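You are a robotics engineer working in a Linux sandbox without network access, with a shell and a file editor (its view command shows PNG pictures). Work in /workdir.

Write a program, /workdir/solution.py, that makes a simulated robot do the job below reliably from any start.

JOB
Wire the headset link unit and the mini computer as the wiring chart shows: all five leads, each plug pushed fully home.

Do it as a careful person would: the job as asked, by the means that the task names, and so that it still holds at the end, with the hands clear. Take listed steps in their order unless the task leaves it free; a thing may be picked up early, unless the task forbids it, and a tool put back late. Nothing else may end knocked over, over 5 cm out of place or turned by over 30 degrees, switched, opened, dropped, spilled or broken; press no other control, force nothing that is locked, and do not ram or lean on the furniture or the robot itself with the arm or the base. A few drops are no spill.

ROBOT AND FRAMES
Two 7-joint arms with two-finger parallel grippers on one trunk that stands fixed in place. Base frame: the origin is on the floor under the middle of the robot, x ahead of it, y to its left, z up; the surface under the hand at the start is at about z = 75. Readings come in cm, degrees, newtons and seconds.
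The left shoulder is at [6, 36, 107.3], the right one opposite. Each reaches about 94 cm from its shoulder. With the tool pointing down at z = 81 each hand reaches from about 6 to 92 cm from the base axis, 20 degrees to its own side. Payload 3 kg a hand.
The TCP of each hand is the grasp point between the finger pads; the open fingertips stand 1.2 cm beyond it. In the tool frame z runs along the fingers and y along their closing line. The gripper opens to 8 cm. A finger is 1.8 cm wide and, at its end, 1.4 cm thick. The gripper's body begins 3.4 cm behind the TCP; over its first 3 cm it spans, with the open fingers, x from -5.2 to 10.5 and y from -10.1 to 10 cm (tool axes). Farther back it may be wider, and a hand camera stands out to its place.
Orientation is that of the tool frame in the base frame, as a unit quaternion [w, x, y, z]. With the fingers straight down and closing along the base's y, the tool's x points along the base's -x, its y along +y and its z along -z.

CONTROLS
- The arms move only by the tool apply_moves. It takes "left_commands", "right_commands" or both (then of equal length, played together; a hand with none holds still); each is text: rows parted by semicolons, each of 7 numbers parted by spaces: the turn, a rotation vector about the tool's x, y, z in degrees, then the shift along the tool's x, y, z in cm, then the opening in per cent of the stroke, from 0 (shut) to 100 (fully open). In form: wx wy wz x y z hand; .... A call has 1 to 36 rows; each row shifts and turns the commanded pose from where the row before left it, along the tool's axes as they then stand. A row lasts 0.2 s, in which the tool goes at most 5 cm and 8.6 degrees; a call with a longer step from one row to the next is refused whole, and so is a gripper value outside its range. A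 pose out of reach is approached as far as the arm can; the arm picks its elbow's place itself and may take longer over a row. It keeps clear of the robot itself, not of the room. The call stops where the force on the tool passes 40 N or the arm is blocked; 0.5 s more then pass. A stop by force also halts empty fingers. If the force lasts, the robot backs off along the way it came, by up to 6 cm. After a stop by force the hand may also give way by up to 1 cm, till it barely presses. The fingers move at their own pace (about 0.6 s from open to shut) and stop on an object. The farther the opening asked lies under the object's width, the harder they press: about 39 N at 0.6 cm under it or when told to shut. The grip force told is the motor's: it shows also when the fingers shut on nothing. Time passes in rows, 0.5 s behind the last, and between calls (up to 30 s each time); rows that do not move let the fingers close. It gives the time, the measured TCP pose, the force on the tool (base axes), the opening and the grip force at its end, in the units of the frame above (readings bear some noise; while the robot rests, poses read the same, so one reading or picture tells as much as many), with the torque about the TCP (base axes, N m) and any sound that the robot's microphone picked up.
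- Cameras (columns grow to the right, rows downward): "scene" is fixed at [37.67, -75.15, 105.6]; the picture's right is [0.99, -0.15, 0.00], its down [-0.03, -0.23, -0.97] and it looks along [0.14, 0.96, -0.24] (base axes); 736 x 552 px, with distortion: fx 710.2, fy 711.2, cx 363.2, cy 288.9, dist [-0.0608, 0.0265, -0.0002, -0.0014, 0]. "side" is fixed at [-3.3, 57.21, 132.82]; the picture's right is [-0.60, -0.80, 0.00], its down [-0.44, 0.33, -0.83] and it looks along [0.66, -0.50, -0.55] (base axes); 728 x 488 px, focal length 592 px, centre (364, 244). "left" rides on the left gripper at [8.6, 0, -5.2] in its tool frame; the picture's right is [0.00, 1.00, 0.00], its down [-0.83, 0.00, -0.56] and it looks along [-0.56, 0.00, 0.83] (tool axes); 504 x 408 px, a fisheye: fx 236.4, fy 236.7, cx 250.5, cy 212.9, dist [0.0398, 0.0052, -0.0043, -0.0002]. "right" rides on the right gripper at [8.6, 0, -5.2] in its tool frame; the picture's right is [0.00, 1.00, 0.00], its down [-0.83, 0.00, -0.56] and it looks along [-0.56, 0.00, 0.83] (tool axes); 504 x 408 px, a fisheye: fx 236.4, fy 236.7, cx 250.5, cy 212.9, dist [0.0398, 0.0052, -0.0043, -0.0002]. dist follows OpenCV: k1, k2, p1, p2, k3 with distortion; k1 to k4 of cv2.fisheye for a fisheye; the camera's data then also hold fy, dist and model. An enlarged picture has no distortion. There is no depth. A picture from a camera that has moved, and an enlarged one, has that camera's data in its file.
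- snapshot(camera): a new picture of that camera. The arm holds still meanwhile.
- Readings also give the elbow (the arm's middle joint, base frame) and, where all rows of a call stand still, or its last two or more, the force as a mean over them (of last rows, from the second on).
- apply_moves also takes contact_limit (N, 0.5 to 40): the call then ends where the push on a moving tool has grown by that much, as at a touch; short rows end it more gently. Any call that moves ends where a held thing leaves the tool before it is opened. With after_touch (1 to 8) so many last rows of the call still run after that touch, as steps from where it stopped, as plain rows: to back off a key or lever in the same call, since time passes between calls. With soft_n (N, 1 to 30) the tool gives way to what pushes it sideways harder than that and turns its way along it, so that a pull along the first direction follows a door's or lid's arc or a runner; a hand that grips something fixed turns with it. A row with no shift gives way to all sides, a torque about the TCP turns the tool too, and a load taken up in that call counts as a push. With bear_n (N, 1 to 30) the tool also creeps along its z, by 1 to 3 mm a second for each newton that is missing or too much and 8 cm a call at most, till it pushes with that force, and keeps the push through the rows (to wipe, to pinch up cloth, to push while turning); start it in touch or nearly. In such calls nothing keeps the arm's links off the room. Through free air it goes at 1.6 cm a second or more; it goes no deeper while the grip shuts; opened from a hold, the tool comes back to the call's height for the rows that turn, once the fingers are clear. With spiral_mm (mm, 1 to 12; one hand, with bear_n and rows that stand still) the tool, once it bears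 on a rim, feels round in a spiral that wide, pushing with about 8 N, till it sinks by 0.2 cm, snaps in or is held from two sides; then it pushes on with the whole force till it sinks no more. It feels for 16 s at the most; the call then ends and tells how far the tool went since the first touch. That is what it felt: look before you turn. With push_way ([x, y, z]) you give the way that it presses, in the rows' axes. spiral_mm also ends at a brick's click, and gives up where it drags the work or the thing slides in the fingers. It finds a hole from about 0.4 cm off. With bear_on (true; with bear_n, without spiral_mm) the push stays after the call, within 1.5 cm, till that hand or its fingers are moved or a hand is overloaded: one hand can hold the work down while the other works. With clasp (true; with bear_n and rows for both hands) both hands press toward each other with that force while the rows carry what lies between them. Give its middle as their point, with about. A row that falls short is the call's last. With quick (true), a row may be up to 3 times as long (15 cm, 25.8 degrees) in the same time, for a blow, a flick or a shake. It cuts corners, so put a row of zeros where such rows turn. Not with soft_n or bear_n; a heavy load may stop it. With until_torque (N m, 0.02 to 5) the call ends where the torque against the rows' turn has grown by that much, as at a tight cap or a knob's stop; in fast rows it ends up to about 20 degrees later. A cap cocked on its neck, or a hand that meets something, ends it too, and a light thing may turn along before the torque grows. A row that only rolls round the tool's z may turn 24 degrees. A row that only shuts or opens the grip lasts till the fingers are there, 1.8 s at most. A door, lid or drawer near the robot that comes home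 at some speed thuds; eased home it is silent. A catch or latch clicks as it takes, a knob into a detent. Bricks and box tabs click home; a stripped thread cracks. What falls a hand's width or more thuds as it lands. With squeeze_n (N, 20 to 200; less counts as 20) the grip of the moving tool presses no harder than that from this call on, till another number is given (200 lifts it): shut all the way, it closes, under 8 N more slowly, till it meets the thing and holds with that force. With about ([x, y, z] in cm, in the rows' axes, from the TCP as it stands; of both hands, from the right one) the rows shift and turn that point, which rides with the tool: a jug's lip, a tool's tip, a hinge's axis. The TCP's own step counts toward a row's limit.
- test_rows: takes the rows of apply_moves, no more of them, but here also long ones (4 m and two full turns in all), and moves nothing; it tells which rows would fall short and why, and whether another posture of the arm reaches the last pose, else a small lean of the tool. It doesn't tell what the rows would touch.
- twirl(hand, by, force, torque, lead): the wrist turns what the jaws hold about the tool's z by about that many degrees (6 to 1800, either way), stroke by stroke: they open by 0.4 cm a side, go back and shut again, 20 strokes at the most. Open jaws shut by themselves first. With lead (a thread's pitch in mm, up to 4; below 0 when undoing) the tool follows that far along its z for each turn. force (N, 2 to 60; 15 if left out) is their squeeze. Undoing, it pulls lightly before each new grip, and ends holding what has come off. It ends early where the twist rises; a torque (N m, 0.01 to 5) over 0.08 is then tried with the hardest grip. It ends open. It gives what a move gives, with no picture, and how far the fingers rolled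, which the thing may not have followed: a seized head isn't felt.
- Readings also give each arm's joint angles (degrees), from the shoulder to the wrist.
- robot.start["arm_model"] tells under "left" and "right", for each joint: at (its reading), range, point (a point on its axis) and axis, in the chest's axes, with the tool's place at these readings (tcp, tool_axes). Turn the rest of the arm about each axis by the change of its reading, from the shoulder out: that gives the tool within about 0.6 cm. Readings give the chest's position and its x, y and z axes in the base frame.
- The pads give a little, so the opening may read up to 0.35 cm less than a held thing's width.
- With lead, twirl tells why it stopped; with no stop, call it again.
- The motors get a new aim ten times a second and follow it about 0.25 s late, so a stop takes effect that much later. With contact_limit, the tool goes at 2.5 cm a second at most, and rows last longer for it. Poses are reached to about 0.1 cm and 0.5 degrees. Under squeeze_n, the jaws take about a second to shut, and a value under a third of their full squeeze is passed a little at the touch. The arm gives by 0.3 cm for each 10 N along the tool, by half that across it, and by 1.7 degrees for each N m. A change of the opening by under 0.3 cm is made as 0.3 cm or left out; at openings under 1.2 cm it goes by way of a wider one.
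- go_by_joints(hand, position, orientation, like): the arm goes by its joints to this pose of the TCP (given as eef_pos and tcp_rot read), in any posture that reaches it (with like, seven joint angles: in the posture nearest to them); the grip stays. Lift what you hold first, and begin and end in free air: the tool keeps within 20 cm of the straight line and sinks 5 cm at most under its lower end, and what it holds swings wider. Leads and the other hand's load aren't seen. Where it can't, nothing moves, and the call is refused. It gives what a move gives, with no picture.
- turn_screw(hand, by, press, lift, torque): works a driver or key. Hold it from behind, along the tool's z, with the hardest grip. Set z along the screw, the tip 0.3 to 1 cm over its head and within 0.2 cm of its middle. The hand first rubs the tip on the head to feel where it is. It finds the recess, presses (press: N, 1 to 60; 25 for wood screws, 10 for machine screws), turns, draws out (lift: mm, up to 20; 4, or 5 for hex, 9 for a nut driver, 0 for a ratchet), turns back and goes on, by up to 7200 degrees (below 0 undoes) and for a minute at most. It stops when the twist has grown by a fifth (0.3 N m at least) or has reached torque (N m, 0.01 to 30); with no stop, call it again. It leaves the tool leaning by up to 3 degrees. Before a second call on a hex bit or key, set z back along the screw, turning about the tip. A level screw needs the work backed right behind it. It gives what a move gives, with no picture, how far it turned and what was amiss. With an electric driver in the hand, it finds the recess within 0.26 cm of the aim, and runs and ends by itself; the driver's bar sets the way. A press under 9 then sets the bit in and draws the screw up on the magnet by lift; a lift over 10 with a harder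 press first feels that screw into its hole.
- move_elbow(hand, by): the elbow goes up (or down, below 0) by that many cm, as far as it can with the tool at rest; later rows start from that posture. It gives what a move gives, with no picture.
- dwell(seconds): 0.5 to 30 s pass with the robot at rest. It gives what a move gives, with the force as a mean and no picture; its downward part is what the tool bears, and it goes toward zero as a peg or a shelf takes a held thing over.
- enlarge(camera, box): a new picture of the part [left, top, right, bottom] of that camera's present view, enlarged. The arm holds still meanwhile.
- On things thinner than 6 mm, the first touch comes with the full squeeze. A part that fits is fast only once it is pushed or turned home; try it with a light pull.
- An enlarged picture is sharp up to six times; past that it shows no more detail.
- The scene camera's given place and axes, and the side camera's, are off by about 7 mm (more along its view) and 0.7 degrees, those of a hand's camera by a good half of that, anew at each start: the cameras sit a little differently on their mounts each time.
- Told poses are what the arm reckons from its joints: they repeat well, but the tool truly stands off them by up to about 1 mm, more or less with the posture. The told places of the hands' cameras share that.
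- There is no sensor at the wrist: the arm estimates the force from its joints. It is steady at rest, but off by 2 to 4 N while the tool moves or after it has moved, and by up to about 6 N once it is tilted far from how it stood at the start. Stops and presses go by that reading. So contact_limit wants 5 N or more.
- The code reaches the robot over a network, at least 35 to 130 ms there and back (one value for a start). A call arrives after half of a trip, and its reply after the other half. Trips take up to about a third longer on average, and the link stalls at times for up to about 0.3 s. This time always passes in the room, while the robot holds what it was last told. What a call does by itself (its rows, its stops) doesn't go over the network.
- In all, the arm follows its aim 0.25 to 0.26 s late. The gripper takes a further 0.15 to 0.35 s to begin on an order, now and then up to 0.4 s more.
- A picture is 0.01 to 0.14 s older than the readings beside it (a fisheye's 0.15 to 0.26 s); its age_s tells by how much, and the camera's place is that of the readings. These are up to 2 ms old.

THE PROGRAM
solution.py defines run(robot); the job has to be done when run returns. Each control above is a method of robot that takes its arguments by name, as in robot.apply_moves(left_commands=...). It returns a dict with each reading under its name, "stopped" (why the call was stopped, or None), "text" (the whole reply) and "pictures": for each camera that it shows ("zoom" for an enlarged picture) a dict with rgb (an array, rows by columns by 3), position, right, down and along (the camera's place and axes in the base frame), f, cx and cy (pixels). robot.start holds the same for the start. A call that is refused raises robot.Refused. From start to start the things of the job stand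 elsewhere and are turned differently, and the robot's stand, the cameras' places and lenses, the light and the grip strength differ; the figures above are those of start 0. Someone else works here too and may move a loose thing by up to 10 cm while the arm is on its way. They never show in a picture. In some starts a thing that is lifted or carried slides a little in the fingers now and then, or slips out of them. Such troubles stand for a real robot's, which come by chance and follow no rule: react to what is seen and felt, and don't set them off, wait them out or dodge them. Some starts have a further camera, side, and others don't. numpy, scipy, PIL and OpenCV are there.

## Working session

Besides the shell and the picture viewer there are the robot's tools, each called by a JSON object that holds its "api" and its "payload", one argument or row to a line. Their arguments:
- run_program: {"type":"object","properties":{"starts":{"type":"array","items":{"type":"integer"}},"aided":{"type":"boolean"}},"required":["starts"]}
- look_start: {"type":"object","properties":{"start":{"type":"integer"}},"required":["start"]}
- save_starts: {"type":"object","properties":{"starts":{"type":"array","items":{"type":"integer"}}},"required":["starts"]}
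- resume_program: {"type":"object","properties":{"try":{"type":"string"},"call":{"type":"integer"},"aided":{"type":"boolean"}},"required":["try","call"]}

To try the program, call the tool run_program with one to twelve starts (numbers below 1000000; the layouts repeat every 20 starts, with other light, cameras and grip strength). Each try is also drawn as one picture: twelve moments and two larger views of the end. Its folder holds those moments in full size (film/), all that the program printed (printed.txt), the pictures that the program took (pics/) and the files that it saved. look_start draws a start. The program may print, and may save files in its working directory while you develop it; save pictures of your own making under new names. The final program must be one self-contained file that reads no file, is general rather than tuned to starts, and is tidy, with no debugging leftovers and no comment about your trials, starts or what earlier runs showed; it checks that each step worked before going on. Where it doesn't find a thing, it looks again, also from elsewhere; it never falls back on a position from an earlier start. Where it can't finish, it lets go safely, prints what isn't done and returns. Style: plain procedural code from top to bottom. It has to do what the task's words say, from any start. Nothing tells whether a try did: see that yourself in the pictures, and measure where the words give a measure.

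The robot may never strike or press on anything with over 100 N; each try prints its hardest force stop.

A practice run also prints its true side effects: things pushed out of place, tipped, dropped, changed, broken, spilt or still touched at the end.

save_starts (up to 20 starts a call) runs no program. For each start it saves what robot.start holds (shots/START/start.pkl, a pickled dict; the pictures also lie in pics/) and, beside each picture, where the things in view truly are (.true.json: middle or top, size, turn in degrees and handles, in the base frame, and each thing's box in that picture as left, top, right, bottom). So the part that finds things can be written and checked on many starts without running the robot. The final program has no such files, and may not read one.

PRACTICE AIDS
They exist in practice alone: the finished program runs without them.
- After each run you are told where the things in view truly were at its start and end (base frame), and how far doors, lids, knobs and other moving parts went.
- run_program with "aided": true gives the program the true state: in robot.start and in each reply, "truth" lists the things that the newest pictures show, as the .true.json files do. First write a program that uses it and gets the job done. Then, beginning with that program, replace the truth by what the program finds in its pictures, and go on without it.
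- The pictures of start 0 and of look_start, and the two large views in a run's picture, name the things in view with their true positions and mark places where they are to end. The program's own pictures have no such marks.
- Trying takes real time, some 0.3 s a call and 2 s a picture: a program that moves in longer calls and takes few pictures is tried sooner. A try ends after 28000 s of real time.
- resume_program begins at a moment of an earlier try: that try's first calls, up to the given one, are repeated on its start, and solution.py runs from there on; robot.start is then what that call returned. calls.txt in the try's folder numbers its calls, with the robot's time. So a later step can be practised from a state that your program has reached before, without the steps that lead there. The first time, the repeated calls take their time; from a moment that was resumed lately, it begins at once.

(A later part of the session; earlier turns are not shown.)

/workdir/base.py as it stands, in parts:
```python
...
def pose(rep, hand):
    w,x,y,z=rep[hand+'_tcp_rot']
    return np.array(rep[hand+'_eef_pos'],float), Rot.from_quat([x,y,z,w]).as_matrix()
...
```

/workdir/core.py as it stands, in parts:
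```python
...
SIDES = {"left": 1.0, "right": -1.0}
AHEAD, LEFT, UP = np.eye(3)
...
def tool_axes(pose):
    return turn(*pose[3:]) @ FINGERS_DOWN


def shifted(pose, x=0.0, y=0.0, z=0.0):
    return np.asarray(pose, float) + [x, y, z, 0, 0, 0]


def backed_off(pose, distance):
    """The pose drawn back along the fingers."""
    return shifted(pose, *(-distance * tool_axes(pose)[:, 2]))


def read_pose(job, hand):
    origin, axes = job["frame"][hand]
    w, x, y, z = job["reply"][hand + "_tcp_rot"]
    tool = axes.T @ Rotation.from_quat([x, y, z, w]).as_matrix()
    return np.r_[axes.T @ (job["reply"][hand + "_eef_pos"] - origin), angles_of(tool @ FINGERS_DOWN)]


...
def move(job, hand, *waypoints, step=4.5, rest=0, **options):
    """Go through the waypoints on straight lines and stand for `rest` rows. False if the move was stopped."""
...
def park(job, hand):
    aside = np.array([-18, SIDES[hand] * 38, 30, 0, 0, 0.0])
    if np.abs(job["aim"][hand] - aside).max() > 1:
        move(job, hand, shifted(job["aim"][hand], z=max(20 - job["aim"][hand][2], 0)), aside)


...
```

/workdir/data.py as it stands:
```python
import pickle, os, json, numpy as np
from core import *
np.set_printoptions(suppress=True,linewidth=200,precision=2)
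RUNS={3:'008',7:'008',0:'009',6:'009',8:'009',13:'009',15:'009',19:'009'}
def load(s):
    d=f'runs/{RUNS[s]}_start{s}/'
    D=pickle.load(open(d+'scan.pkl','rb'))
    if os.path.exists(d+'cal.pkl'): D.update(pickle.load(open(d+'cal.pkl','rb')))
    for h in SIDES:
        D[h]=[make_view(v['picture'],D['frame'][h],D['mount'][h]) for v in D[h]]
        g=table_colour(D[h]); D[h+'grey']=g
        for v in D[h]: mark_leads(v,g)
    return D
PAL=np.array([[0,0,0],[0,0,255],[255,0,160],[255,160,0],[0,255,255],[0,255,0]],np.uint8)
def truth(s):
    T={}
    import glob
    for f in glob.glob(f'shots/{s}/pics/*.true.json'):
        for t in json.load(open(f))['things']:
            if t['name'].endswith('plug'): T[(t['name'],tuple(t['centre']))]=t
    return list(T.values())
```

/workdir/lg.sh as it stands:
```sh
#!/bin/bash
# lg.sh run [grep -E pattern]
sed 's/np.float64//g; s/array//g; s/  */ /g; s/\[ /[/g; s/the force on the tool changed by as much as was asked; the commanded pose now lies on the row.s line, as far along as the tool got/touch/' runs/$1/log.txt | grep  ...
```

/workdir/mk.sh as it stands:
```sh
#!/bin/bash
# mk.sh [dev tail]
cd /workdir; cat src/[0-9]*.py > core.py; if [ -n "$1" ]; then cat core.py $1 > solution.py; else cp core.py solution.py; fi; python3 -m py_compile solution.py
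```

View /workdir/v/a.png

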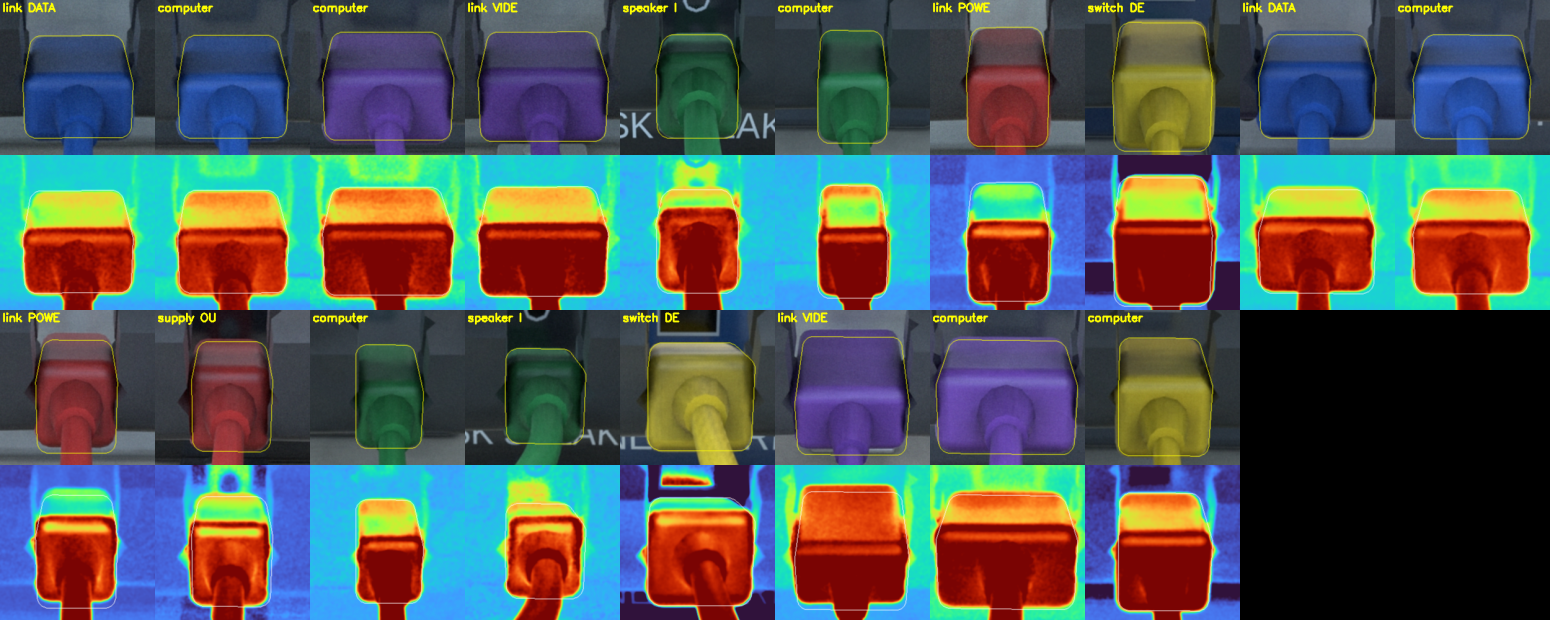

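```bash
cd /workdir && ./lg.sh 010_start0 'state (red|yellow|green)|plan (supply|link POWER|computer NETWORK|switch|speaker|computer SOUND)|PINCH|STOP|SHORT|take False|plug_in' 190 | awk '$1>700' | head -60
```

```text
 728.6 #527 plug_in speaker IN True
 738.0 #536 state green [-1.83 -31.22 4.48 1.48 8.32 0.35] [-12.38 -17.99 0.66 51.57 -1.33 5.34] todo ['speaker IN', 'computer SOUND']
 738.0 #536 plan speaker IN None
 738.0 #536 plan computer SOUND (([-12.91, -18.66, 1.59, 51.57, 20. , 0. ]), (2.8), (1.2), True)
 803.3 #585 plug_in computer SOUND True
 813.5 #594 state green [-1.56 -11.54 4.09 1.12 -1.08 4.19] [-2.88 -31.24 3.96 170.81 -20.23 10.34] todo ['speaker IN']
 813.5 #594 plan speaker IN None
 813.5 #594 PINCH None
 823.4 #601 state red [-17.58 27.08 0.63 -9.87 -3.45 -6.75] [-16.51 33.19 0.62 -9.63 -2.99 4.74] todo ['link POWER', 'supply OUT']
 823.4 #601 plan link POWER (([-18.41, 27.22, 1.59, -9.87, 20. , 0. ]), (2.9), (1.2), True)
 823.4 #601 plan supply OUT (([-17.34, 33.34, 1.59, -9.63, 20. , 0. ]), (2.9), (1.2), True)
 830.7 #604 take False [0.11 -0.32 0.11] 2.79 1.3
 839.3 #612 state red [-16.53 33.15 0.72 -9.93 -2.76 4.68] [-17.59 27.04 0.67 -9.88 -1.43 -7.01] todo ['link POWER', 'supply OUT']
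 839.3 #612 plan link POWER (([-18.42, 27.18, 1.59, -9.88, 20. , 0. ]), (2.9), (1.2), True)
 839.3 #612 plan supply OUT (([-17.36, 33.29, 1.59, -9.93, 20. , 0. ]), (2.9), (1.2), True)
 872.8 #636 plug_in link POWER True
 876.4 #638 SHORT left [-3.77 22.31 8.12 0.6 20.03 -1.41] [-3.15 22.23 7.9 0.27 17.67 -0.13]
 878.2 #639 SHORT left [-6.5 22.43 15.66 0.6 19.91 -1.4 ] [-5.61 22.24 15.62 0.27 17.67 -0.13]
 879.8 #640 SHORT left [-7.16 23.4 15.91 0.48 19.45 -1.38] [-13.68 35.62 21.36 0. -3. 0. ]
 880.7 #642 SHORT left [-7. 23.27 15.88 0.27 19.11 -1.57] [-6.35 27.62 19.46 0. -17.42 0. ]
 882.3 #644 SHORT left [-13.91 15.45 13.44 0.77 32.76 -2.17] [-13.68 19.62 21.36 0. -3. 0. ]
 882.3 #645 state red [-15.1 33.88 0.45 61.45 2.89 -11.18] [-1.57 22.07 3.68 2.07 10.47 -5.48] todo ['supply OUT']
 882.3 #645 plan supply OUT (([-15.5 , 33.14, 1.59, 61.45, 20. , 0. ]), (2.9), (1.2), True)
 885.1 #646 SHORT left [-13.83 15.97 13.21 4.13 33.61 -4.52] [-16.48 31.34 7.22 61.45 20. 0. ]
 886.4 #648 SHORT left [-13.33 16.01 12.56 4.33 32.98 -4.9 ] [-15.59 32.97 1.59 61.45 20. 0. ]
 886.4 #648 take False [2.27 -16.96 10.97] 2.92 1.3
 887.6 #649 SHORT left [-14.98 16.25 14.93 4.37 32.97 -5.03] [-16.08 32.07 4.4 61.45 20. 0. ]
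 889.4 #650 SHORT left [-21.35 16.69 24.76 4.32 33.34 -4.8 ] [-17.98 28.59 15.3 61.45 20. 0. ]
 890.2 #651 SHORT left [-21.22 16.62 24.77 3.06 32.67 -4.27] [-13.68 35.98 21.36 0. -3. 0. ]
 891.5 #653 SHORT left [-17.42 12.58 26.38 2.23 25.61 -4.06] [-6.35 27.98 19.46 0. -17.42 0. ]
 893.0 #655 SHORT left [-23.4 5.38 23.68 3.85 38.18 -5.13] [-13.68 19.98 21.36 0. -3. 0. ]
 893.0 #656 state red [-1.67 22.23 3.85 2.54 20.02 14.42] [-15.05 33.71 0.64 64.08 1.05 5.49] todo ['supply OUT']
 893.0 #656 plan supply OUT (([-15.41, 32.95, 1.59, 64.08, 20. , 0. ]), (2.9), (1.2), True)
 898.4 #657 SHORT left [-16.02 15.63 10.63 85.01 27.78 -45.05] [-16.31 31.11 7.22 64.08 20. 0. ]
 901.5 #659 SHORT left [-11.74 17.18 6.75 85.01 27.78 -45.05] [-15.6 32.89 1.58 64.08 20. 0. ]
 901.5 #659 take False [3.86 -15.71 5.16] 2.92 1.3
 902.8 #660 SHORT left [-13.95 16.37 8.61 85.01 27.78 -45.05] [-16.05 31.97 4.4 64.08 20. 0. ]
 904.2 #661 SHORT left [-22.47 13.3 15.89 85.01 27.78 -45.05] [-17.78 28.4 15.3 64.08 20. 0. ]
 907.6 #662 SHORT left [-23.47 21.34 22.57 3.61 38.44 -5.43] [-13.68 35.97 21.36 0. -3. 0. ]
 909.6 #664 SHORT left [-16.6 13.6 26.62 2.13 23.96 -4.46] [-6.35 27.97 19.46 0. -17.42 0. ]
 911.5 #666 SHORT left [-23.39 5.39 23.74 3.73 38.29 -5.46] [-13.68 19.97 21.36 0. -3. 0. ]
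 914.6 #668 SHORT left [-23.43 21.31 22.58 3.68 38.29 -5.32] [-13.68 35.97 21.36 0. -3. 0. ]
 916.5 #670 SHORT left [-16.63 13.6 26.62 2.28 23.95 -4.61] [-6.35 27.97 19.46 0. -17.42 0. ]
 918.4 #672 SHORT left [-23.37 5.38 23.78 3.65 38.43 -5.56] [-13.68 19.97 21.36 0. -3. 0. ]
 922.4 #674 SHORT left [-30.23 20.85 16.7 3.5 38.3 -5.14] [-22.68 35.97 21.36 0. -3. 0. ]
 924.3 #676 SHORT left [-23.4 13.13 20.71 2.22 23.93 -4.36] [-15.35 27.97 19.46 0. -17.42 0. ]
 926.2 #678 SHORT left [-30.1 4.82 17.82 3.81 38.18 -5.36] [-22.68 19.97 21.36 0. -3. 0. ]
 929.4 #680 SHORT left [-23.5 30.43 21.98 3.67 38.18 -5.31] [-13.68 45.12 21.36 0. -3. 0. ]
 931.3 #682 SHORT left [-16.65 22.71 25.99 2.17 23.82 -4.7 ] [-6.35 37.12 19.46 0. -17.42 0. ]
 933.2 #684 SHORT left [-23.42 14.45 23.15 3.44 38.2 -4.99] [-13.68 29.12 21.36 0. -3. 0. ]
 935.9 #686 SHORT left [-23.37 5.28 23.76 3.44 38.2 -4.99] [-13.68 19.97 21.36 0. -3. 0. ]
 937.8 #688 SHORT left [-16.59 -2.41 27.81 2.12 23.93 -4.46] [-6.35 11.97 19.46 0. -17.42 0. ]
 939.7 #690 SHORT left [-23.29 -10.7 24.94 3.91 38.27 -5.64] [-13.68 3.97 21.36 0. -3. 0. ]
 939.7 #691 state red [-15.14 33.72 0.66 63.99 0.01 6.2 ] todo ['supply OUT']
 939.7 #691 plan supply OUT (([-15.51, 32.97, 1.59, 63.99, 20. , 0. ]), (2.9), (1.2), True)
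 946.0 #692 SHORT left [-16.15 15.55 10.58 85.17 27.99 -45.03] [-16.41 31.12 7.22 63.99 20. 0. ]
 949.3 #694 SHORT left [-11.8 16.86 6.79 85.17 27.99 -45.03] [-15.62 32.79 1.58 63.99 20. 0. ]
 949.3 #694 take False [3.82 -15.93 5.2 ] 2.92 1.3
 950.5 #695 SHORT left [-14.1 16.15 8.68 85.17 27.99 -45.03] [-16.07 31.87 4.4 63.99 20. 0. ]
 951.9 #696 SHORT left [-22.49 13. 15.95 85.03 27.93 -44.89] [-17.81 28.3 15.3 63.99 20. 0. ]
```

```bash
cd /workdir && ./lg.sh 010_start8 'push|take False|plug_in|PINCH|STOP|SHORT' 170 | head -48
```

```text
 79.2 #58 plug_in link DATA False
 117.0 #86 push 0.95:0 0.80:2 0.66:4 0.54:7 0.41:12 0.18:9 0.01:10* 0.00:16 0.01:1 side -2.0 -2.0 -> 0.0013555729614980194
 117.0 #86 plug_in computer HEADSET True
 125.9 #95 PINCH {'pose': ([-15.2 , 9.47, 1.25, 40.33, 0. , 0. ]), 'opening': (1.3), 'score': (0.7092691737521988), 'way': ([-0.76, -0.65, -0.07])}
 133.3 #97 STOP left stopped in row 12 (left hand): touch [-15.12 9.4 1.59 40.21 0.11 -0.04] goal [-15.2 9.47 1.25 40.33 0. 0. ] F [-1. -0.2 0.2]
 133.3 #97 take False [0.08 -0.07 0.34] 1.31 0.37
 141.6 #105 PINCH {'pose': ([-15.1 , 9.51, 1.25, 41.19, 0. , 0. ]), 'opening': (1.3), 'score': (0.7180677671842222), 'way': ([-0.75, -0.66, -0.01])}
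 148.8 #107 STOP left stopped in row 12 (left hand): touch [-15.13 9.38 1.63 41.19 -0.04 -0.11] goal [-15.1 9.51 1.25 41.19 0. 0. ] F [-1.8 0.7 1.4]
 148.8 #107 take False [-0.03 -0.13 0.38] 1.31 0.37
 168.6 #121 plug_in computer HEADSET False
 173.2 #123 STOP left stopped in row 11 (left hand): touch [-12.13 1.73 3.09 0.11 14.14 -0.13] goal [-12.1 1.6 1.8 0. 14.28 -0.13] F [-0.9 -2.1 0.6]
 209.1 #152 push 0.92:0 0.80:1 0.63:4 0.56:7 0.44:9 0.33:13 0.03:8* -0.05:12 -0.05:19 -0.04:-1 side -2.0 4.0 -> -0.047566689672523754
 209.1 #152 plug_in computer HEADSET True
 218.5 #161 PINCH {'pose': ([-15.21, 9.61, 1.25, 41.62, 0. , 0. ]), 'opening': (1.3), 'score': (1.0764430753703547), 'way': ([-0.75, -0.66, -0.02])}
 248.2 #179 STOP left stopped in row 4 (left hand): the held thing left the tool; the commanded pose is now the measured one [-5.54 1.5 7.68 2.66 28.6 0.14] goal [-5.53 1
 248.2 #179 plug_in computer HEADSET False
 283.8 #206 push 1.06:0 0.87:0 0.87:7 0.87:13 0.87:17 0.87:25 0.87:31 0.87:1 side 2.0 4.0 -> 0.8713479471905723
 298.8 #219 push 1.09:0 0.91:-0 0.87:4 0.87:12 0.87:18 0.87:25 0.87:29 0.87:1 side 1.0 4.0 -> 0.8679134587052642
 313.9 #232 push 1.02:1 0.87:1 0.87:9 0.87:16 0.87:18 0.86:26 0.86:33 0.87:2 side 2.0 3.0 -> 0.8598055313323703
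 316.6 #234 plug_in link POWER False
 355.6 #263 push 1.12:-0 0.88:0 0.86:4 0.86:12 0.86:18 0.86:25 0.85:29 0.93:1 side -1.0 3.0 -> 0.8464048353845901
 370.5 #276 push 1.09:-0 0.91:1 0.89:7 0.89:12 0.89:19 0.89:26 0.88:33 1.00:0 side 2.0 4.0 -> 0.8803191824545626
 385.5 #289 push 1.07:0 0.89:2 0.89:6 0.88:13 0.88:20 0.88:25 0.88:32 1.03:-0 side 2.0 3.0 -> 0.8768669761343202
 388.2 #291 plug_in link POWER False
 427.9 #320 push 1.06:0 0.88:2 0.88:7 0.88:15 0.88:18 0.88:25 0.88:32 0.92:0 side 3.0 4.0 -> 0.8837343129789836
 443.0 #333 push 1.07:0 0.89:-0 0.89:4 0.89:13 0.89:18 0.88:25 0.88:33 0.88:0 side 4.0 3.0 -> 0.8844859683859592
 458.2 #346 push 1.07:0 0.92:2 0.92:9 0.92:16 0.92:23 0.92:26 0.92:33 0.98:0 side 3.0 3.0 -> 0.9248857614205201
 460.9 #348 plug_in link POWER False
 470.0 #354 SHORT left [-16.68 24.62 16.56 -0.06 15.74 0.24] [-13.68 34.7 21.36 0. -3. 0. ]
 470.9 #356 SHORT left [-16.56 24.4 16.43 -0.06 15.74 0.24] [-6.35 26.7 19.46 0. -17.42 0. ]
 473.1 #358 SHORT left [-23.73 16.39 14.06 0.3 30.16 -0.33] [-13.68 18.7 21.36 0. -3. 0. ]
 480.3 #360 SHORT left [-11.31 28.88 5.37 -137.02 -25.74 22.13] [-7.99 31.23 7.35 -141.98 -0.23 0. ]
 482.9 #362 STOP left stopped in row 9 (left hand): touch [-9.48 28.99 2.98 -136.96 -25.84 21.82] goal [-7.76 31.45 1.35 -141.98 -0.23 0. ] F [-1.6 -0.9 2.3]
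 482.9 #362 take False [-1.72 -2.46 1.63] 4.2 1.3
 520.2 #388 push 1.15:0 0.91:0 0.75:3 0.63:5 0.48:7 0.39:12 0.18:12 0.04:12* -0.07:17 -0.06:-1 side 2.0 -4.0 -> -0.07268271888544664
 520.2 #388 plug_in supply OUT True
 555.4 #415 push 1.07:0 0.93:1 0.88:4 0.87:12 0.87:20 0.87:28 0.87:35 1.00:1 side 1.0 3.0 -> 0.870997300995227
 570.3 #428 push 1.09:0 0.90:1 0.90:9 0.90:13 0.90:20 0.90:28 0.90:36 1.08:0 side -1.0 2.0 -> 0.9045013303119451
 584.1 #440 push 1.04:0 0.94:5 0.94:11 0.94:19 0.93:24 0.93:32 1.13:-0 side 2.0 2.0 -> 0.9314410389624208
 586.9 #442 plug_in link POWER False
 608.6 #456 take False [-0.29 -0.24 -0.01] 2.92 1.3
 625.1 #467 take False [-0.29 -0.29 0. ] 2.92 1.3
 642.0 #478 SHORT left [-7.63 11.98 1.72 36.26 29.91 0.08] [-7.33 12.39 1.64 36.29 30. 0. ]
 642.0 #478 take False [-0.3 -0.42 0.09] 3.72 2.1
 644.5 #480 SHORT left [-13.6 7.59 14.47 36.21 29.95 -0.17] [-13.28 8.02 14.42 36.29 30. 0. ]
 655.8 #487 SHORT left [-10.06 10.18 6.95 36.36 30.16 -0.28] [-9.74 10.55 6.84 36.23 30. 0. ]
 658.9 #489 SHORT left [-7.58 11.86 1.67 36.36 30.16 -0.28] [-7.37 12.36 1.64 36.23 30. 0. ]
 658.9 #489 take False [-0.22 -0.51 0.04] 3.72 2.1
```

```bash
cd /workdir && python3 - <<'E'
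import pickle,numpy as np
np.set_printoptions(suppress=True,precision=2)
S=pickle.load(open('shots/0/start.pkl','rb'))
m=S['arm_model']
for h in ('left','right'):
    print(h,type(m[h]),m[h].keys() if isinstance(m[h],dict) else '')
    J=m[h]['joints'] if isinstance(m[h],dict) and 'joints' in m[h] else m[h]
    for j in J: print('  ',j)
print([k for k in S if k!='pictures'])
E
ls runs/010_start0 | grep -v pkl; head -c 600 runs/010_start0/printed.txt; ./lg.sh 010_start0 'SHORT' | awk '{print $2,$4}' | head -3;  ./lg.sh 010_start0 | awk '$1>826 && $1<880' | cut -c1-170
```

```text
left <class 'dict'> dict_keys(['at', 'range', 'point', 'axis', 'slides', 'tcp', 'tool_axes'])
   at
   range
   point
   axis
   slides
   tcp
   tool_axes
right <class 'dict'> dict_keys(['at', 'range', 'point', 'axis', 'slides', 'tcp', 'tool_axes'])
   at
   range
   point
   axis
   slides
   tcp
   tool_axes
['stopped', 'text', 'time_s', 'left_eef_pos', 'left_tcp_rot', 'left_wrist_force', 'left_moment', 'left_grip_width', 'left_grasp_force', 'left_joint angles', 'left_elbow', 'right_eef_pos', 'right_tcp_rot', 'right_wrist_force', 'right_moment', 'right_grip_width', 'right_grasp_force', 'right_joint angles', 'right_elbow', 'chest position', 'chest axes', 'arm_model']
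calls.txt
film
film.png
log.txt
pics
printed.txt
solution.py
Not done: red lead to supply OUT, purple lead to link VIDEO, yellow lead to computer NETWORK, green lead to speaker IN
#280 left
#282 left
#284 left
 827.3 #603 fit pic 603 [-0.01 -0.02 -0. 0.03 -0.21 0.01] support 1.00
 830.7 #604 take False [0.11 -0.32 0.11] 2.79 1.3
 839.3 #612 survey left [18.08 42.19 0. ] {'r': 2, 'p': 1}
 839.3 #612 state red [-16.53 33.15 0.72 -9.93 -2.76 4.68] [-17.59 27.04 0.67 -9.88 -1.43 -7.01] todo ['link POWER', 'supply OUT']
 839.3 #612 plan link POWER (([-18.42, 27.18, 1.59, -9.88, 20. , 0. ]), (2.9), (1.2), True)
 839.3 #612 plan supply OUT (([-17.36, 33.29, 1.59, -9.93, 20. , 0. ]), (2.9), (1.2), True)
 843.0 #614 fit pic 614 [0.05 -0.01 -0. 0.08 -0.23 0.01] support 1.00
 847.8 #616 take True [-0.01 -0.34 0.09] 1.22 1.3
 851.6 #618 fit pic 618 [-0.11 -0.02 -0.14 -0.18 -6.8 0.13] support 0.79
 851.6 #618 socket link POWER [-0.05 0.01] width 1.22
 853.4 #620 fit pic 620 [-0.02 0.03 0.24 -0.1 11.33 0.08] support 0.79
 853.4 #620 socket link POWER [0.02 0.01] width 1.22
 855.2 #622 fit pic 622 [0.03 -0.04 -0.09 0.11 -3.81 0.43] support 0.75
 855.2 #622 socket link POWER [-0. 0.01] width 1.22
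 872.8 #636 push 1.09:-0 0.93:2 0.84:4 0.69:7 0.69:6 0.59:7 0.51:11 0.45:14 0.18:10* 0.02:13 0.02:17 0.09:-9 side -5.0 -2.0 -> 0.023351639037467287
 872.8 #636 plug_in link POWER True
 876.4 #638 SHORT left [-3.77 22.31 8.12 0.6 20.03 -1.41] [-3.15 22.23 7.9 0.27 17.67 -0.13]
 878.2 #639 SHORT left [-6.5 22.43 15.66 0.6 19.91 -1.4 ] [-5.61 22.24 15.62 0.27 17.67 -0.13]
 879.8 #640 SHORT left [-7.16 23.4 15.91 0.48 19.45 -1.38] [-13.68 35.62 21.36 0. -3. 0. ]
```

```bash
cd /workdir && python3 - <<'E'
import pickle,numpy as np
np.set_printoptions(suppress=True,precision=2,linewidth=200)
S=pickle.load(open('shots/0/start.pkl','rb'))
m=S['arm_model']
for h in ('left','right'):
    print(h)
    for k in m[h]: print(' ',k,np.array(m[h][k]).round(2).tolist())
for s in range(0,20,3):
    S=pickle.load(open(f'shots/{s}/start.pkl','rb')); print(s,np.round(S['left_joint angles']),np.round(S['right_joint angles']),S['left_eef_pos'],S['right_eef_pos'],S['chest position'])
E
./lg.sh 010_start0 'SHORT' | head -12
```

```text
left
  at [1.98, -7.31, -0.92, 130.32, -0.15, 57.04, 1.13]
  range [[-164.0, 164.0], [-99.0, 99.0], [-164.0, 164.0], [6.0, 174.0], [-164.0, 164.0], [-33.0, 179.0], [-209.0, 119.0]]
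  point [[6.0, 36.0, 0.0], [6.0, 36.0, 0.0], [1.98, 36.14, 31.34], [10.16, 35.99, 32.39], [46.85, 35.28, 18.39], [46.85, 35.28, 18.39], [55.64, 35.1, 7.68]]
  axis [[0.0, 0.0, -1.0], [0.03, 1.0, 0.0], [0.13, -0.0, -0.99], [0.02, 1.0, -0.0], [-0.84, 0.02, 0.54], [0.02, 1.0, 0.0], [0.0, -0.0, 1.0]]
 390.1 #280 SHORT left [-16.42 17.93 16.89 0.16 14.7 -0.27] [-13.68 19.96 21.36 0. -3. 0. ]
 391.3 #282 SHORT left [-15.96 17.46 16.85 0.14 14.14 -0.15] [-6.35 11.96 19.46 0. -17.42 0. ]
 393.4 #284 SHORT left [-23.15 9.37 14.7 0.49 28.24 -0.51] [-13.68 3.96 21.36 0. -3. 0. ]
 876.4 #638 SHORT left [-3.77 22.31 8.12 0.6 20.03 -1.41] [-3.15 22.23 7.9 0.27 17.67 -0.13]
 878.2 #639 SHORT left [-6.5 22.43 15.66 0.6 19.91 -1.4 ] [-5.61 22.24 15.62 0.27 17.67 -0.13]
 879.8 #640 SHORT left [-7.16 23.4 15.91 0.48 19.45 -1.38] [-13.68 35.62 21.36 0. -3. 0. ]
 880.7 #642 SHORT left [-7. 23.27 15.88 0.27 19.11 -1.57] [-6.35 27.62 19.46 0. -17.42 0. ]
 882.3 #644 SHORT left [-13.91 15.45 13.44 0.77 32.76 -2.17] [-13.68 19.62 21.36 0. -3. 0. ]
 885.1 #646 SHORT left [-13.83 15.97 13.21 4.13 33.61 -4.52] [-16.48 31.34 7.22 61.45 20. 0. ]
 886.4 #648 SHORT left [-13.33 16.01 12.56 4.33 32.98 -4.9 ] [-15.59 32.97 1.59 61.45 20. 0. ]
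 887.6 #649 SHORT left [-14.98 16.25 14.93 4.37 32.97 -5.03] [-16.08 32.07 4.4 61.45 20. 0. ]
 889.4 #650 SHORT left [-21.35 16.69 24.76 4.32 33.34 -4.8 ] [-17.98 28.59 15.3 61.45 20. 0. ]Traceback (most recent call last):
  File "<stdin>", line 7, in <module>
numpy._core._exceptions._UFuncOutputCastingError: Cannot cast ufunc 'multiply' output from dtype('float64') to dtype('bool') with casting rule 'same_kind'
```

```bash
cd /workdir && ./lg.sh 010_start0 | awk '$1>370 && $1<392' | cut -c1-170; cat > dev3.py <<'E'

def run(robot):
    np.set_printoptions(suppress=True, precision=1, linewidth=200)
    job = {"robot": robot, "reply": robot.start, "snapped": False, "aim": {}, "frame": {}, "opening": {"left": 2.8}}
    job["frame"]["left"] = (np.array([66.52, 5.52, 75.0]), np.eye(3))
    job["aim"]["left"] = read_pose(job, "left")
    print(robot.start["text"])
    move(job, "left", [-13.68, 19.96, 21.36, 0, -3, 0], rest=3)
    print(job["reply"]["text"])
E
./mk.sh dev3.py
```

```text
 376.0 #270 push 1.07:0 0.85:0 0.85:6 0.85:12 0.85:19 0.84:25 0.84:28 0.84:33 0.85:1 side -1.0 3.0 -> 0.8390871085998968
 378.8 #273 fit pic 273 [-0.03 -0.03 0.1 0.13 4.23 -0.14] support 0.92
 378.8 #273 socket link VIDEO None width 1.99
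 380.4 #274 plug_in link VIDEO False
 390.1 #280 SHORT left [-16.42 17.93 16.89 0.16 14.7 -0.27] [-13.68 19.96 21.36 0. -3. 0. ]
 391.3 #282 SHORT left [-15.96 17.46 16.85 0.14 14.14 -0.15] [-6.35 11.96 19.46 0. -17.42 0. ]
```

{"api": "resume_program", "payload": {
  "try": "010_start0",
  "call": 279
}}

```text
start 0: the program ran to its end; ended at 390 s after 1 calls; force stops 0; side effects: none; picture: runs/011_start0/film.png
truly, at the start (base frame, cm): red lead middle [38.8, 37.4, 75.2]; red plug middle [49.9, 38.6, 75.6], turned -100.0 degrees; red plug middle [48.9, 32.5, 75.6], turned -100.0 degrees; purple lead middle [44.6, 17.9, 75.4]; purple plug middle [53.6, 24.7, 75.6], turned -67.0 degrees; purple plug middle [55.7, 18.9, 75.6], turned -69.0 degrees; blue lead middle [48.5, 13.5, 75.3]; blue plug middle [59.6, 12.8, 75.5], turned -109.0 degrees; blue plug middle [57.6, 6.9, 75.5], turned -109.0 degrees; yellow lead middle [38.1, -1.4, 75.4]; yellow plug middle [49.4, 0.2, 75.7], turned -94.0 degrees; yellow plug middle [48.7, -5.7, 75.7], turned -98.0 degrees; green lead middle [41.8, -9.4, 75.3]; green plug middle [52.7, -12.7, 75.6], turned -121.0 degrees; green plug middle [49.6, -18.0, 75.6], turned -123.0 degrees; wiring chart middle [86.6, 13.8, 92.8], turned -90.0 degrees
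truly, at the end (base frame, cm): red lead middle [38.8, 37.4, 75.2]; red plug middle [49.9, 38.6, 75.6], turned -100.0 degrees; red plug middle [48.9, 32.5, 75.6], turned -100.0 degrees; purple lead middle [51.7, 12.4, 76.3]; purple plug middle [55.8, 23.3, 75.6], turned -48.0 degrees; purple plug middle [64.9, 11.5, 79.2], turned -90.0 degrees; blue lead middle [54.6, 12.6, 77.1]; blue plug middle [64.9, 18.4, 79.2], turned -90.0 degrees; blue plug middle [64.9, 7.1, 79.2], turned -90.0 degrees; yellow lead middle [38.1, -1.4, 75.4]; yellow plug middle [49.4, 0.2, 75.7], turned -94.0 degrees; yellow plug middle [48.7, -5.7, 75.7], turned -98.0 degrees; green lead middle [41.8, -9.4, 75.3]; green plug middle [52.7, -12.7, 75.6], turned -121.0 degrees; green plug middle [49.6, -18.0, 75.6], turned -123.0 degrees; sorter panel middle [61.0, -42.6, 81.1], turned 0.0 degrees
time_s: 389.2
left_eef_pos: [49.14, 22.77, 90.35]
left_tcp_rot: [0.178, -0.003, 0.984, -0.003]
left_wrist_force: [0.4, 0.3, 1.4]
left_moment: [0.02, 0.28, 0.02]
left_grip_width: 2.79
left_grasp_force: 0.1
left_joint angles: [-11.4, 15.7, 42.3, 131.3, 130.9, -26.5, -108.9]
left_elbow: [21.19, 33.4, 136.09]
right_eef_pos: [48.41, -32.47, 105.03]
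right_tcp_rot: [0.002, -0.001, 1.0, 0.0]
right_wrist_force: [0.7, -1.9, 0.3]
right_moment: [0.16, 0.03, -0.02]
right_grip_width: 5.0
right_grasp_force: 0.2
right_joint angles: [11.2, -19.9, -6.1, 143.0, -2.5, 56.6, 6.7]
right_elbow: [3.19, -37.48, 139.81]
left joints allow a turn about the tool's z of: [110.0, -260.0]
chest position: [-0.02, 0.01, 107.29]
chest axes: [[1.0, 0.0001, 0.0002], [-0.0001, 1.0, 0.0], [-0.0002, 0.0, 1.0]]
time_s: 390.4
left_eef_pos: [50.2, 23.61, 92.02]
left_tcp_rot: [0.12, -0.003, 0.993, -0.002]
left_wrist_force: [0.1, -1.0, 1.0]
left_moment: [-0.06, 0.3, -0.18]
left_grip_width: 2.79
left_grasp_force: 0.0
left_joint angles: [5.9, 16.5, 15.6, 119.4, 163.3, -32.7, -146.1]
left_elbow: [22.31, 32.11, 135.29]
left hand out of reach, approached as far as the arm can: row 2 (row 2: joint 5, 6 at its end (1 is at the shoulder); short by 1.7 cm and 5.0 degrees)
right_eef_pos: [48.43, -32.5, 105.03]
right_tcp_rot: [0.002, 0.0, 1.0, 0.0]
right_wrist_force: [-0.2, -1.8, 0.8]
right_moment: [0.11, -0.05, 0.02]
right_grip_width: 5.0
right_grasp_force: 0.1
right_joint angles: [11.1, -19.9, -6.2, 143.0, -2.5, 56.6, 6.7]
right_elbow: [3.19, -37.48, 139.81]
left joints allow a turn about the tool's z of: [60.0, -260.0]
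chest position: [-0.0, 0.01, 107.29]
chest axes: [[1.0, -0.0001, 0.0001], [0.0001, 1.0, -0.0001], [-0.0001, 0.0001, 1.0]]
```

```bash
cd /workdir && cat > arm.py <<'E'
import pickle,numpy as np
from core import *
np.set_printoptions(suppress=True,precision=0,linewidth=200)
S=pickle.load(open('shots/0/start.pkl','rb')); M=S['arm_model']; CH=np.array(S['chest position'])
def fk(h,q):
    m=M[h]; R=np.eye(3); t=np.zeros(3); pts=[]
    for k in range(7):
        p=np.array(m['point'][k]); a=np.array(m['axis'][k]); pts.append(R@p+t+CH)
        r=Rotation.from_rotvec(a/np.linalg.norm(a)*(q[k]-m['at'][k]),degrees=True).as_matrix()
        t=t+R@(p-r@p); R=R@r
    return R@np.array(m['tcp'])+t+CH, R@np.array(m['tool_axes']).T, pts
def swivel(h,pts):
    s,e,w=pts[1],pts[3],pts[5]; n=(w-s)/np.linalg.norm(w-s); up=UP-n*(UP@n); up/=np.linalg.norm(up); out=np.cross(up,n)*SIDES[h]
    return np.degrees(np.arctan2((e-s)@out,(e-s)@up))
def ik(h,pose,sw,q0):
    T=tool_axes(pose)
    def f(q):
        p,R,pts=fk(h,q); return np.r_[p-pose[:3],Rotation.from_matrix(R.T@T).as_rotvec(degrees=True)*0.3,(swivel(h,pts)-sw)*0.1,(q-q0)*1e-4]
    r=least_squares(f,q0); return r.x,np.abs(r.fun[:7]).max(),fk(h,r.x)[2][3]
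if __name__=='__main__':
    print(M['right']['range'],M['right']['at'])
    p,R,pts=fk('left',[-11.4, 15.7, 42.3, 131.3, 130.9, -26.5, -108.9]); print(p,pts[3],swivel('left',pts))
    for h in SIDES:
        print(h,'start swivel',swivel(h,fk(h,M[h]['at'])[2]))
        for sw in (0,30,55):
            q0,_,_=ik(h,np.array([50,20*SIDES[h],97,0,0,0.]),sw,np.array(M[h]['at'])+[0,-20*(sw>0),sw*SIDES[h],0,0,0,0])
            for x,y,z,yaw,t in ((35,35,77,0,20),(35,0,77,0,20),(50,20,77,0,30),(50,20,77,70,20),(50,20,77,-70,20),(68,35,80,0,20),(68,-5,80,0,20),(40,45,97,0,-3),(65,-10,95,0,-17)):
                q,e,el=ik(h,np.array([x,y*SIDES[h],z,yaw*SIDES[h],t,0.]),sw,q0)
                if h=='left': print(sw,(x,y,z,yaw,t),q,'%.1f'%e,'elbow',el)
E
./mk.sh dev2.py; python3 arm.py
```

```text
[[-164.0, 164.0], [-99.0, 99.0], [-164.0, 164.0], [6.0, 174.0], [-164.0, 164.0], [-33.0, 179.0], [-209.0, 119.0]] [22.64, -2.92, 5.55, 125.13, 0.27, 57.76, 28.0]
[49. 23. 90.] [ 21.  33. 136.] 10.522632826966188
left start swivel 0.1303518235090523
0 (35, 35, 77, 0, 20) [  3.  26.   0. 177.   2. -43.   2.] 0.0 elbow [ 27.  35. 132.]
0 (35, 0, 77, 0, 20) [ 89.  32. -22. 144.  55.  -8.  16.] 1.2 elbow [  9.  13. 130.]
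0 (50, 20, 77, 0, 30) [ 31.  33.   0. 150.  28. -33.   3.] 0.0 elbow [ 27.  24. 129.]
0 (50, 20, 77, 70, 20) [ 22.  25.   0. 137. -48.  27. 136.] 0.0 elbow [ 25.  28. 132.]
0 (50, 20, 77, -70, 20) [-18.  32.  23. 144. -49.  -7. -20.] 1.3 elbow [ 29.  40. 130.]
0 (68, 35, 80, 0, 20) [  0.  34.   0. 124.  -4.   2.   4.] 0.0 elbow [ 31.  36. 129.]
0 (68, -5, 80, 0, 20) [ 34.  49.   0.  90. -26.  26.  56.] 0.0 elbow [ 30.  20. 122.]
0 (40, 45, 97, 0, -3) [-15. -24.   0. 159.  -1.  48. -14.] 0.0 elbow [  1.  35. 139.]
0 (65, -10, 95, 0, -17) [35. 64. -0. 34. 10. 96. 35.] 0.0 elbow [ 32.  18. 114.]
30 (35, 35, 77, 0, 20) [  97.  -33. -121.  164. -139.   26.  106.] 0.0 elbow [ 15.  56. 132.]
30 (35, 0, 77, 0, 20) [ 175.  -38. -128.  139.  -96.   41.  126.] 0.0 elbow [ 30.  32. 129.]
30 (50, 20, 77, 0, 30) [ 141.  -39. -130.  141. -127.   34.  120.] 0.0 elbow [ 29.  46. 128.]
30 (50, 20, 77, 70, 20) [ 150.  -39. -129.  133.  -77.   51.  151.] 0.0 elbow [ 30.  42. 128.]
30 (50, 20, 77, -70, 20) [ 137.  -43. -137.  139.  -73.    9.   -7.] 0.0 elbow [ 29.  50. 126.]
30 (68, 35, 80, 0, 20) [ 135.  -47. -137.  116.  -79.   24.   55.] 0.0 elbow [ 29.  51. 125.]
30 (68, -5, 80, 0, 20) [ 186.  -57. -144.   86.  -66.   41.   74.] 0.0 elbow [ 36.  28. 119.]
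30 (40, 45, 97, 0, -3) [ 34. -37. -51. 157. -35.  56.  12.] 0.0 elbow [ -3.  50. 136.]
30 (65, -10, 95, 0, -17) [ 204.  -67. -147.   34.  -19.   97.   42.] 0.0 elbow [ 33.  19. 113.]
55 (35, 35, 77, 0, 20) [  77.  -55. -116.  168. -134.   44.   81.] 0.0 elbow [  7.  65. 123.]
55 (35, 0, 77, 0, 20) [ 159.  -60. -113.  140. -106.   62.  122.] 0.0 elbow [ 36.  39. 121.]
55 (50, 20, 77, 0, 30) [ 123.  -60. -116.  144. -129.   52.  104.] 0.0 elbow [ 28.  57. 120.]
55 (50, 20, 77, 70, 20) [ 134.  -60. -112.  133.  -91.   72.  153.] 0.0 elbow [ 32.  51. 120.]
55 (50, 20, 77, -70, 20) [ 118.  -63. -120.  138.  -91.   30.   -1.] 0.0 elbow [ 26.  59. 118.]
55 (68, 35, 80, 0, 20) [ 118.  -65. -117.  116.  -96.   43.   56.] 0.0 elbow [ 27.  59. 117.]
55 (68, -5, 80, 0, 20) [ 172.  -71. -121.   85.  -88.   56.   78.] 0.0 elbow [ 38.  33. 113.]
55 (40, 45, 97, 0, -3) [ 52. -57. -67. 155. -54.  72.  27.] 0.0 elbow [ -3.  60. 127.]
55 (65, -10, 95, 0, -17) [ 199.  -73. -122.   31.  -42.  101.   46.] 0.0 elbow [ 33.  19. 112.]
right start swivel -0.29460471756194323
```

```bash
cd /workdir && cat > t_v.py <<'E'
from data import *
P={}
for s in range(20):
    for t in truth(s): P.setdefault(t['name'],[]).append(t['centre'][:2])
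for k,v in P.items(): v=np.array(v); print(k,v.min(0),v.max(0),np.percentile(v[:,0],[10,50]))
E
python3 t_v.py; cat > dev3.py <<'E'

def fk(m, CH, q):
    R=np.eye(3); t=np.zeros(3); pts=[]
    for k in range(7):
        p=np.array(m['point'][k]); a=np.array(m['axis'][k]); pts.append(R@p+t+CH)
        r=Rotation.from_rotvec(a/np.linalg.norm(a)*(q[k]-m['at'][k]),degrees=True).as_matrix()
        t=t+R@(p-r@p); R=R@r
    return R@np.array(m['tcp'])+t+CH, R@np.array(m['tool_axes']).T, pts
def swivel(h,pts):
    s,e,w=pts[1],pts[3],pts[5]; n=(w-s)/np.linalg.norm(w-s); up=UP-n*(UP@n); up/=np.linalg.norm(up); out=np.cross(up,n)*SIDES[h]
    return np.degrees(np.arctan2((e-s)@out,(e-s)@up))
def ik(m,CH,h,pose,sw,q0):
    T=tool_axes(pose)
    def f(q):
        p,R,pts=fk(m,CH,q); return np.r_[p-pose[:3],Rotation.from_matrix(R.T@T).as_rotvec(degrees=True)*0.3,(swivel(h,pts)-sw)*0.1,(q-q0)*1e-4]
    return least_squares(f,q0).x
def run(robot):
    np.set_printoptions(suppress=True, precision=0, linewidth=200)
    h = "left"; m = robot.start["arm_model"][h]; CH = np.array(robot.start["chest position"]); O = np.array([66.5, 5.5, 75.0])
    job = {"robot": robot, "reply": robot.start, "snapped": False, "aim": {}, "frame": {k: (O, np.eye(3)) for k in SIDES}, "opening": {"left": 2.8, "right": 8}}
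    for k in SIDES: job["aim"][k] = read_pose(job, k)
    park(job, "right")
    def tell(goal):
        q = np.array(job["reply"][h + "_joint angles"]); e = read_pose(job, h) - goal
        return "%s sw %3.0f e %.2f %.1f%s" % (" ".join("%4.0f" % a for a in q), swivel(h, fk(m, CH, q)[2]), np.linalg.norm(e[:3]), abs(e[3:]).max(), " SHORT" if "out of reach" in job["reply"]["text"] else "")
    for sw, q0 in ((0, [15, 10, 0, 125, 0, 50, 15]), (-35, [-20, 35, 70, 125, 40, 50, -20]), (45, [70, 40, -70, 125, -40, 50, 40])):
        for x, y, yaw in [(-22,33,0), (-15,33,60), (-15,20,-60), (-22,0,35), (-8,-8,-35), (-22,10,70)]:
            top = np.array([-14, 15, 21, 0, -3, 0.])
            like = ik(m, CH, h, shifted(top, *O), sw, np.array(q0, float))
            xq, yq, zq, wq = Rotation.from_matrix(tool_axes(top)).as_quat()
            try:
                job["reply"] = robot.go_by_joints(hand=h, position=list(top[:3] + O), orientation=[wq, xq, yq, zq], like=list(like))
            except robot.Refused as e:
                print("refused", e); break
            job["aim"][h] = top
            if x == -22 and y == 33: print("sw", sw, like, tell(top), job["reply"]["time_s"])
            g = np.array([x, y, 4, yaw, 20, 0.]); s = np.array([-7, 20, 6, 0, 20, 0.])
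            move(job, h, backed_off(g, 13), g, rest=3); a = tell(g)
            if "SHORT" in a: job["aim"][h] = read_pose(job, h)
            move(job, h, backed_off(g, 4), s, backed_off(s, 10), rest=3)
            print((x, y, yaw), a, "|", tell(backed_off(s, 10)))
E
./mk.sh dev3.py
```

```text
red plug [35.3 14.1] [65.4 42.2] [44.39 49.9 ]
purple plug [33.6 -2.1] [64.9 25. ] [41.21 50.4 ]
blue plug [ 44.9 -16.2] [67.2 18. ] [47.9  54.75]
yellow plug [ 36.1 -20.7] [63.5  4.6] [41.59 49.6 ]
green plug [ 35.8 -33.6] [ 61.8 -10.4] [38.36 48.5 ]
```

{"api": "run_program", "payload": {
  "starts": [0]
}}

```text
start 0: the program ran to its end; ended at 189 s after 55 calls; force stops 0; side effects: none; picture: runs/012_start0/film.png
truly, at the start (base frame, cm): red lead middle [38.8, 37.4, 75.2]; red plug middle [49.9, 38.6, 75.6], turned -100.0 degrees; red plug middle [48.9, 32.5, 75.6], turned -100.0 degrees; purple lead middle [44.6, 17.9, 75.4]; purple plug middle [53.6, 24.7, 75.6], turned -67.0 degrees; purple plug middle [55.7, 18.9, 75.6], turned -69.0 degrees; blue lead middle [48.5, 13.5, 75.3]; blue plug middle [59.6, 12.8, 75.5], turned -109.0 degrees; blue plug middle [57.6, 6.9, 75.5], turned -109.0 degrees; yellow lead middle [38.1, -1.4, 75.4]; yellow plug middle [49.4, 0.2, 75.7], turned -94.0 degrees; yellow plug middle [48.7, -5.7, 75.7], turned -98.0 degrees; green lead middle [41.8, -9.4, 75.3]; green plug middle [52.7, -12.7, 75.6], turned -121.0 degrees; green plug middle [49.6, -18.0, 75.6], turned -123.0 degrees; wiring chart middle [86.6, 13.8, 92.8], turned -90.0 degrees
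truly, at the end (base frame, cm): red lead middle [38.8, 37.4, 75.2]; red plug middle [49.9, 38.6, 75.6], turned -100.0 degrees; red plug middle [48.9, 32.5, 75.6], turned -100.0 degrees; purple lead middle [44.6, 17.9, 75.4]; purple plug middle [53.6, 24.7, 75.6], turned -67.0 degrees; purple plug middle [55.7, 18.9, 75.6], turned -69.0 degrees; blue lead middle [48.5, 13.5, 75.3]; blue plug middle [59.6, 12.8, 75.5], turned -109.0 degrees; blue plug middle [57.6, 6.9, 75.5], turned -109.0 degrees; yellow lead middle [38.1, -1.4, 75.4]; yellow plug middle [49.4, 0.2, 75.7], turned -94.0 degrees; yellow plug middle [48.7, -5.7, 75.7], turned -98.0 degrees; green lead middle [41.8, -9.4, 75.3]; green plug middle [52.7, -12.7, 75.6], turned -121.0 degrees; green plug middle [49.6, -18.0, 75.6], turned -123.0 degrees; sorter panel middle [61.0, -42.6, 81.1], turned 0.0 degrees
.   0.  -0. 135.   1.  47.  17.]   10    0    8  135    1   47   17 sw   0 e 0.04 0.3 4.0
(-22, 33, 0)   15   19  -10  143  144    2 -138 sw  -3 e 0.04 0.2 |   -2   22   23  115  148  -28 -135 sw   9 e 0.03 0.1
(-15, 33, 60)   10   20  -16  144  -64   12  119 sw  -6 e 0.05 0.2 |  -15    7   23  146  -34   10   40 sw   3 e 0.05 0.1
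(-15, 20, -60)   23   21   -6  140   79   16 -119 sw  -2 e 0.08 0.1 |   78   15  -59  146   35   10  -12 sw -13 e 0.10 0.1
(-22, 0, 35)   51   23  -11  137  -46   21  118 sw  -5 e 0.09 0.1 |   -6    7   14  146  -30    9   37 sw   2 e 0.03 0.1
(-8, -8, -35)   28   39    5  116  -23    6   20 sw   3 e 0.07 0.3 |   22    6  -12  147  -18    8   28 sw  -1 e 0.03 0.2
(-22, 10, 70)  105   46  -60  142   46   31   77 sw -40 e 0.05 0.2 |   63   10  -48  147   12    7    5 sw  -7 e 0.07 0.1
sw -35 [-75. -34.  90. 132.  42.  59. -12.]  -75  -32   90  133   40   58  -10 sw -33 e 0.04 0.2 68.7
(-22, 33, 0)  -98  -44  115  154  118   33  -86 sw -41 e 0.02 0.1 |  -83  -39  103  140   74   29  -38 sw -38 e 0.04 0.1
(-15, 33, 60) -102  -53  121  142   78   24   14 sw -46 e 0.03 0.1 |  -87  -30  107  141   66   22  -34 sw -29 e 0.06 0.2
(-15, 20, -60)  -30   27   40  148   22   -2  -77 sw  18 e 0.05 0.2 |   68   11  -52  147   20    7   -1 sw  -9 e 0.04 0.1
(-22, 0, 35)  -62  -63  116  134   70   36   39 sw -56 e 0.05 0.1 |  -82  -43  101  140   78   33  -39 sw -42 e 0.06 0.1
(-8, -8, -35) -101  -51  139  109   75   24  -48 sw -31 e 0.02 0.3 |  -87  -29  108  142   64   20  -32 sw -27 e 0.08 0.1
(-22, 10, 70)  -64  -66  112  139   68   47   65 sw -61 e 0.06 0.3 |  -82  -44  101  140   78   33  -39 sw -43 e 0.08 0.1
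sw 45 [112. -44. -88. 132. -49.  64.  53.]  111  -40  -89  132  -46   62   51 sw  42 e 0.05 0.1 129.9
(-22, 33, 0)  164   -7 -158  148  142   -7 -138 sw   3 e 6.27 0.2 SHORT |  164  -10 -164  144  161   -6 -162 sw   3 e 19.75 0.5 SHORT
(-15, 33, 60)   55   32  -43  148   33    3   45 sw -22 e 0.06 0.1 |   48    8  -35  148   -3    7   17 sw  -4 e 0.05 0.1
(-15, 20, -60)  107  -66 -115  140  -93   36    2 sw  60 e 0.08 0.2 |  106  -54  -95  139  -90   52   70 sw  54 e 0.04 0.2
(-22, 0, 35)   89   32  -42  140    4   13   83 sw -21 e 0.10 0.0 |   21    6  -11  147  -17    7   27 sw  -1 e 0.04 0.2
(-8, -8, -35)  158  -67 -119  109  -94   43   54 sw  55 e 0.05 0.2 |  108  -39 -100  140  -82   38   69 sw  39 e 0.02 0.1
(-22, 10, 70)   91   33  -51  145   17   22   97 sw -25 e 0.06 0.1 |   27    6  -16  147  -16    8   26 sw  -2 e 0.11 0.3
```

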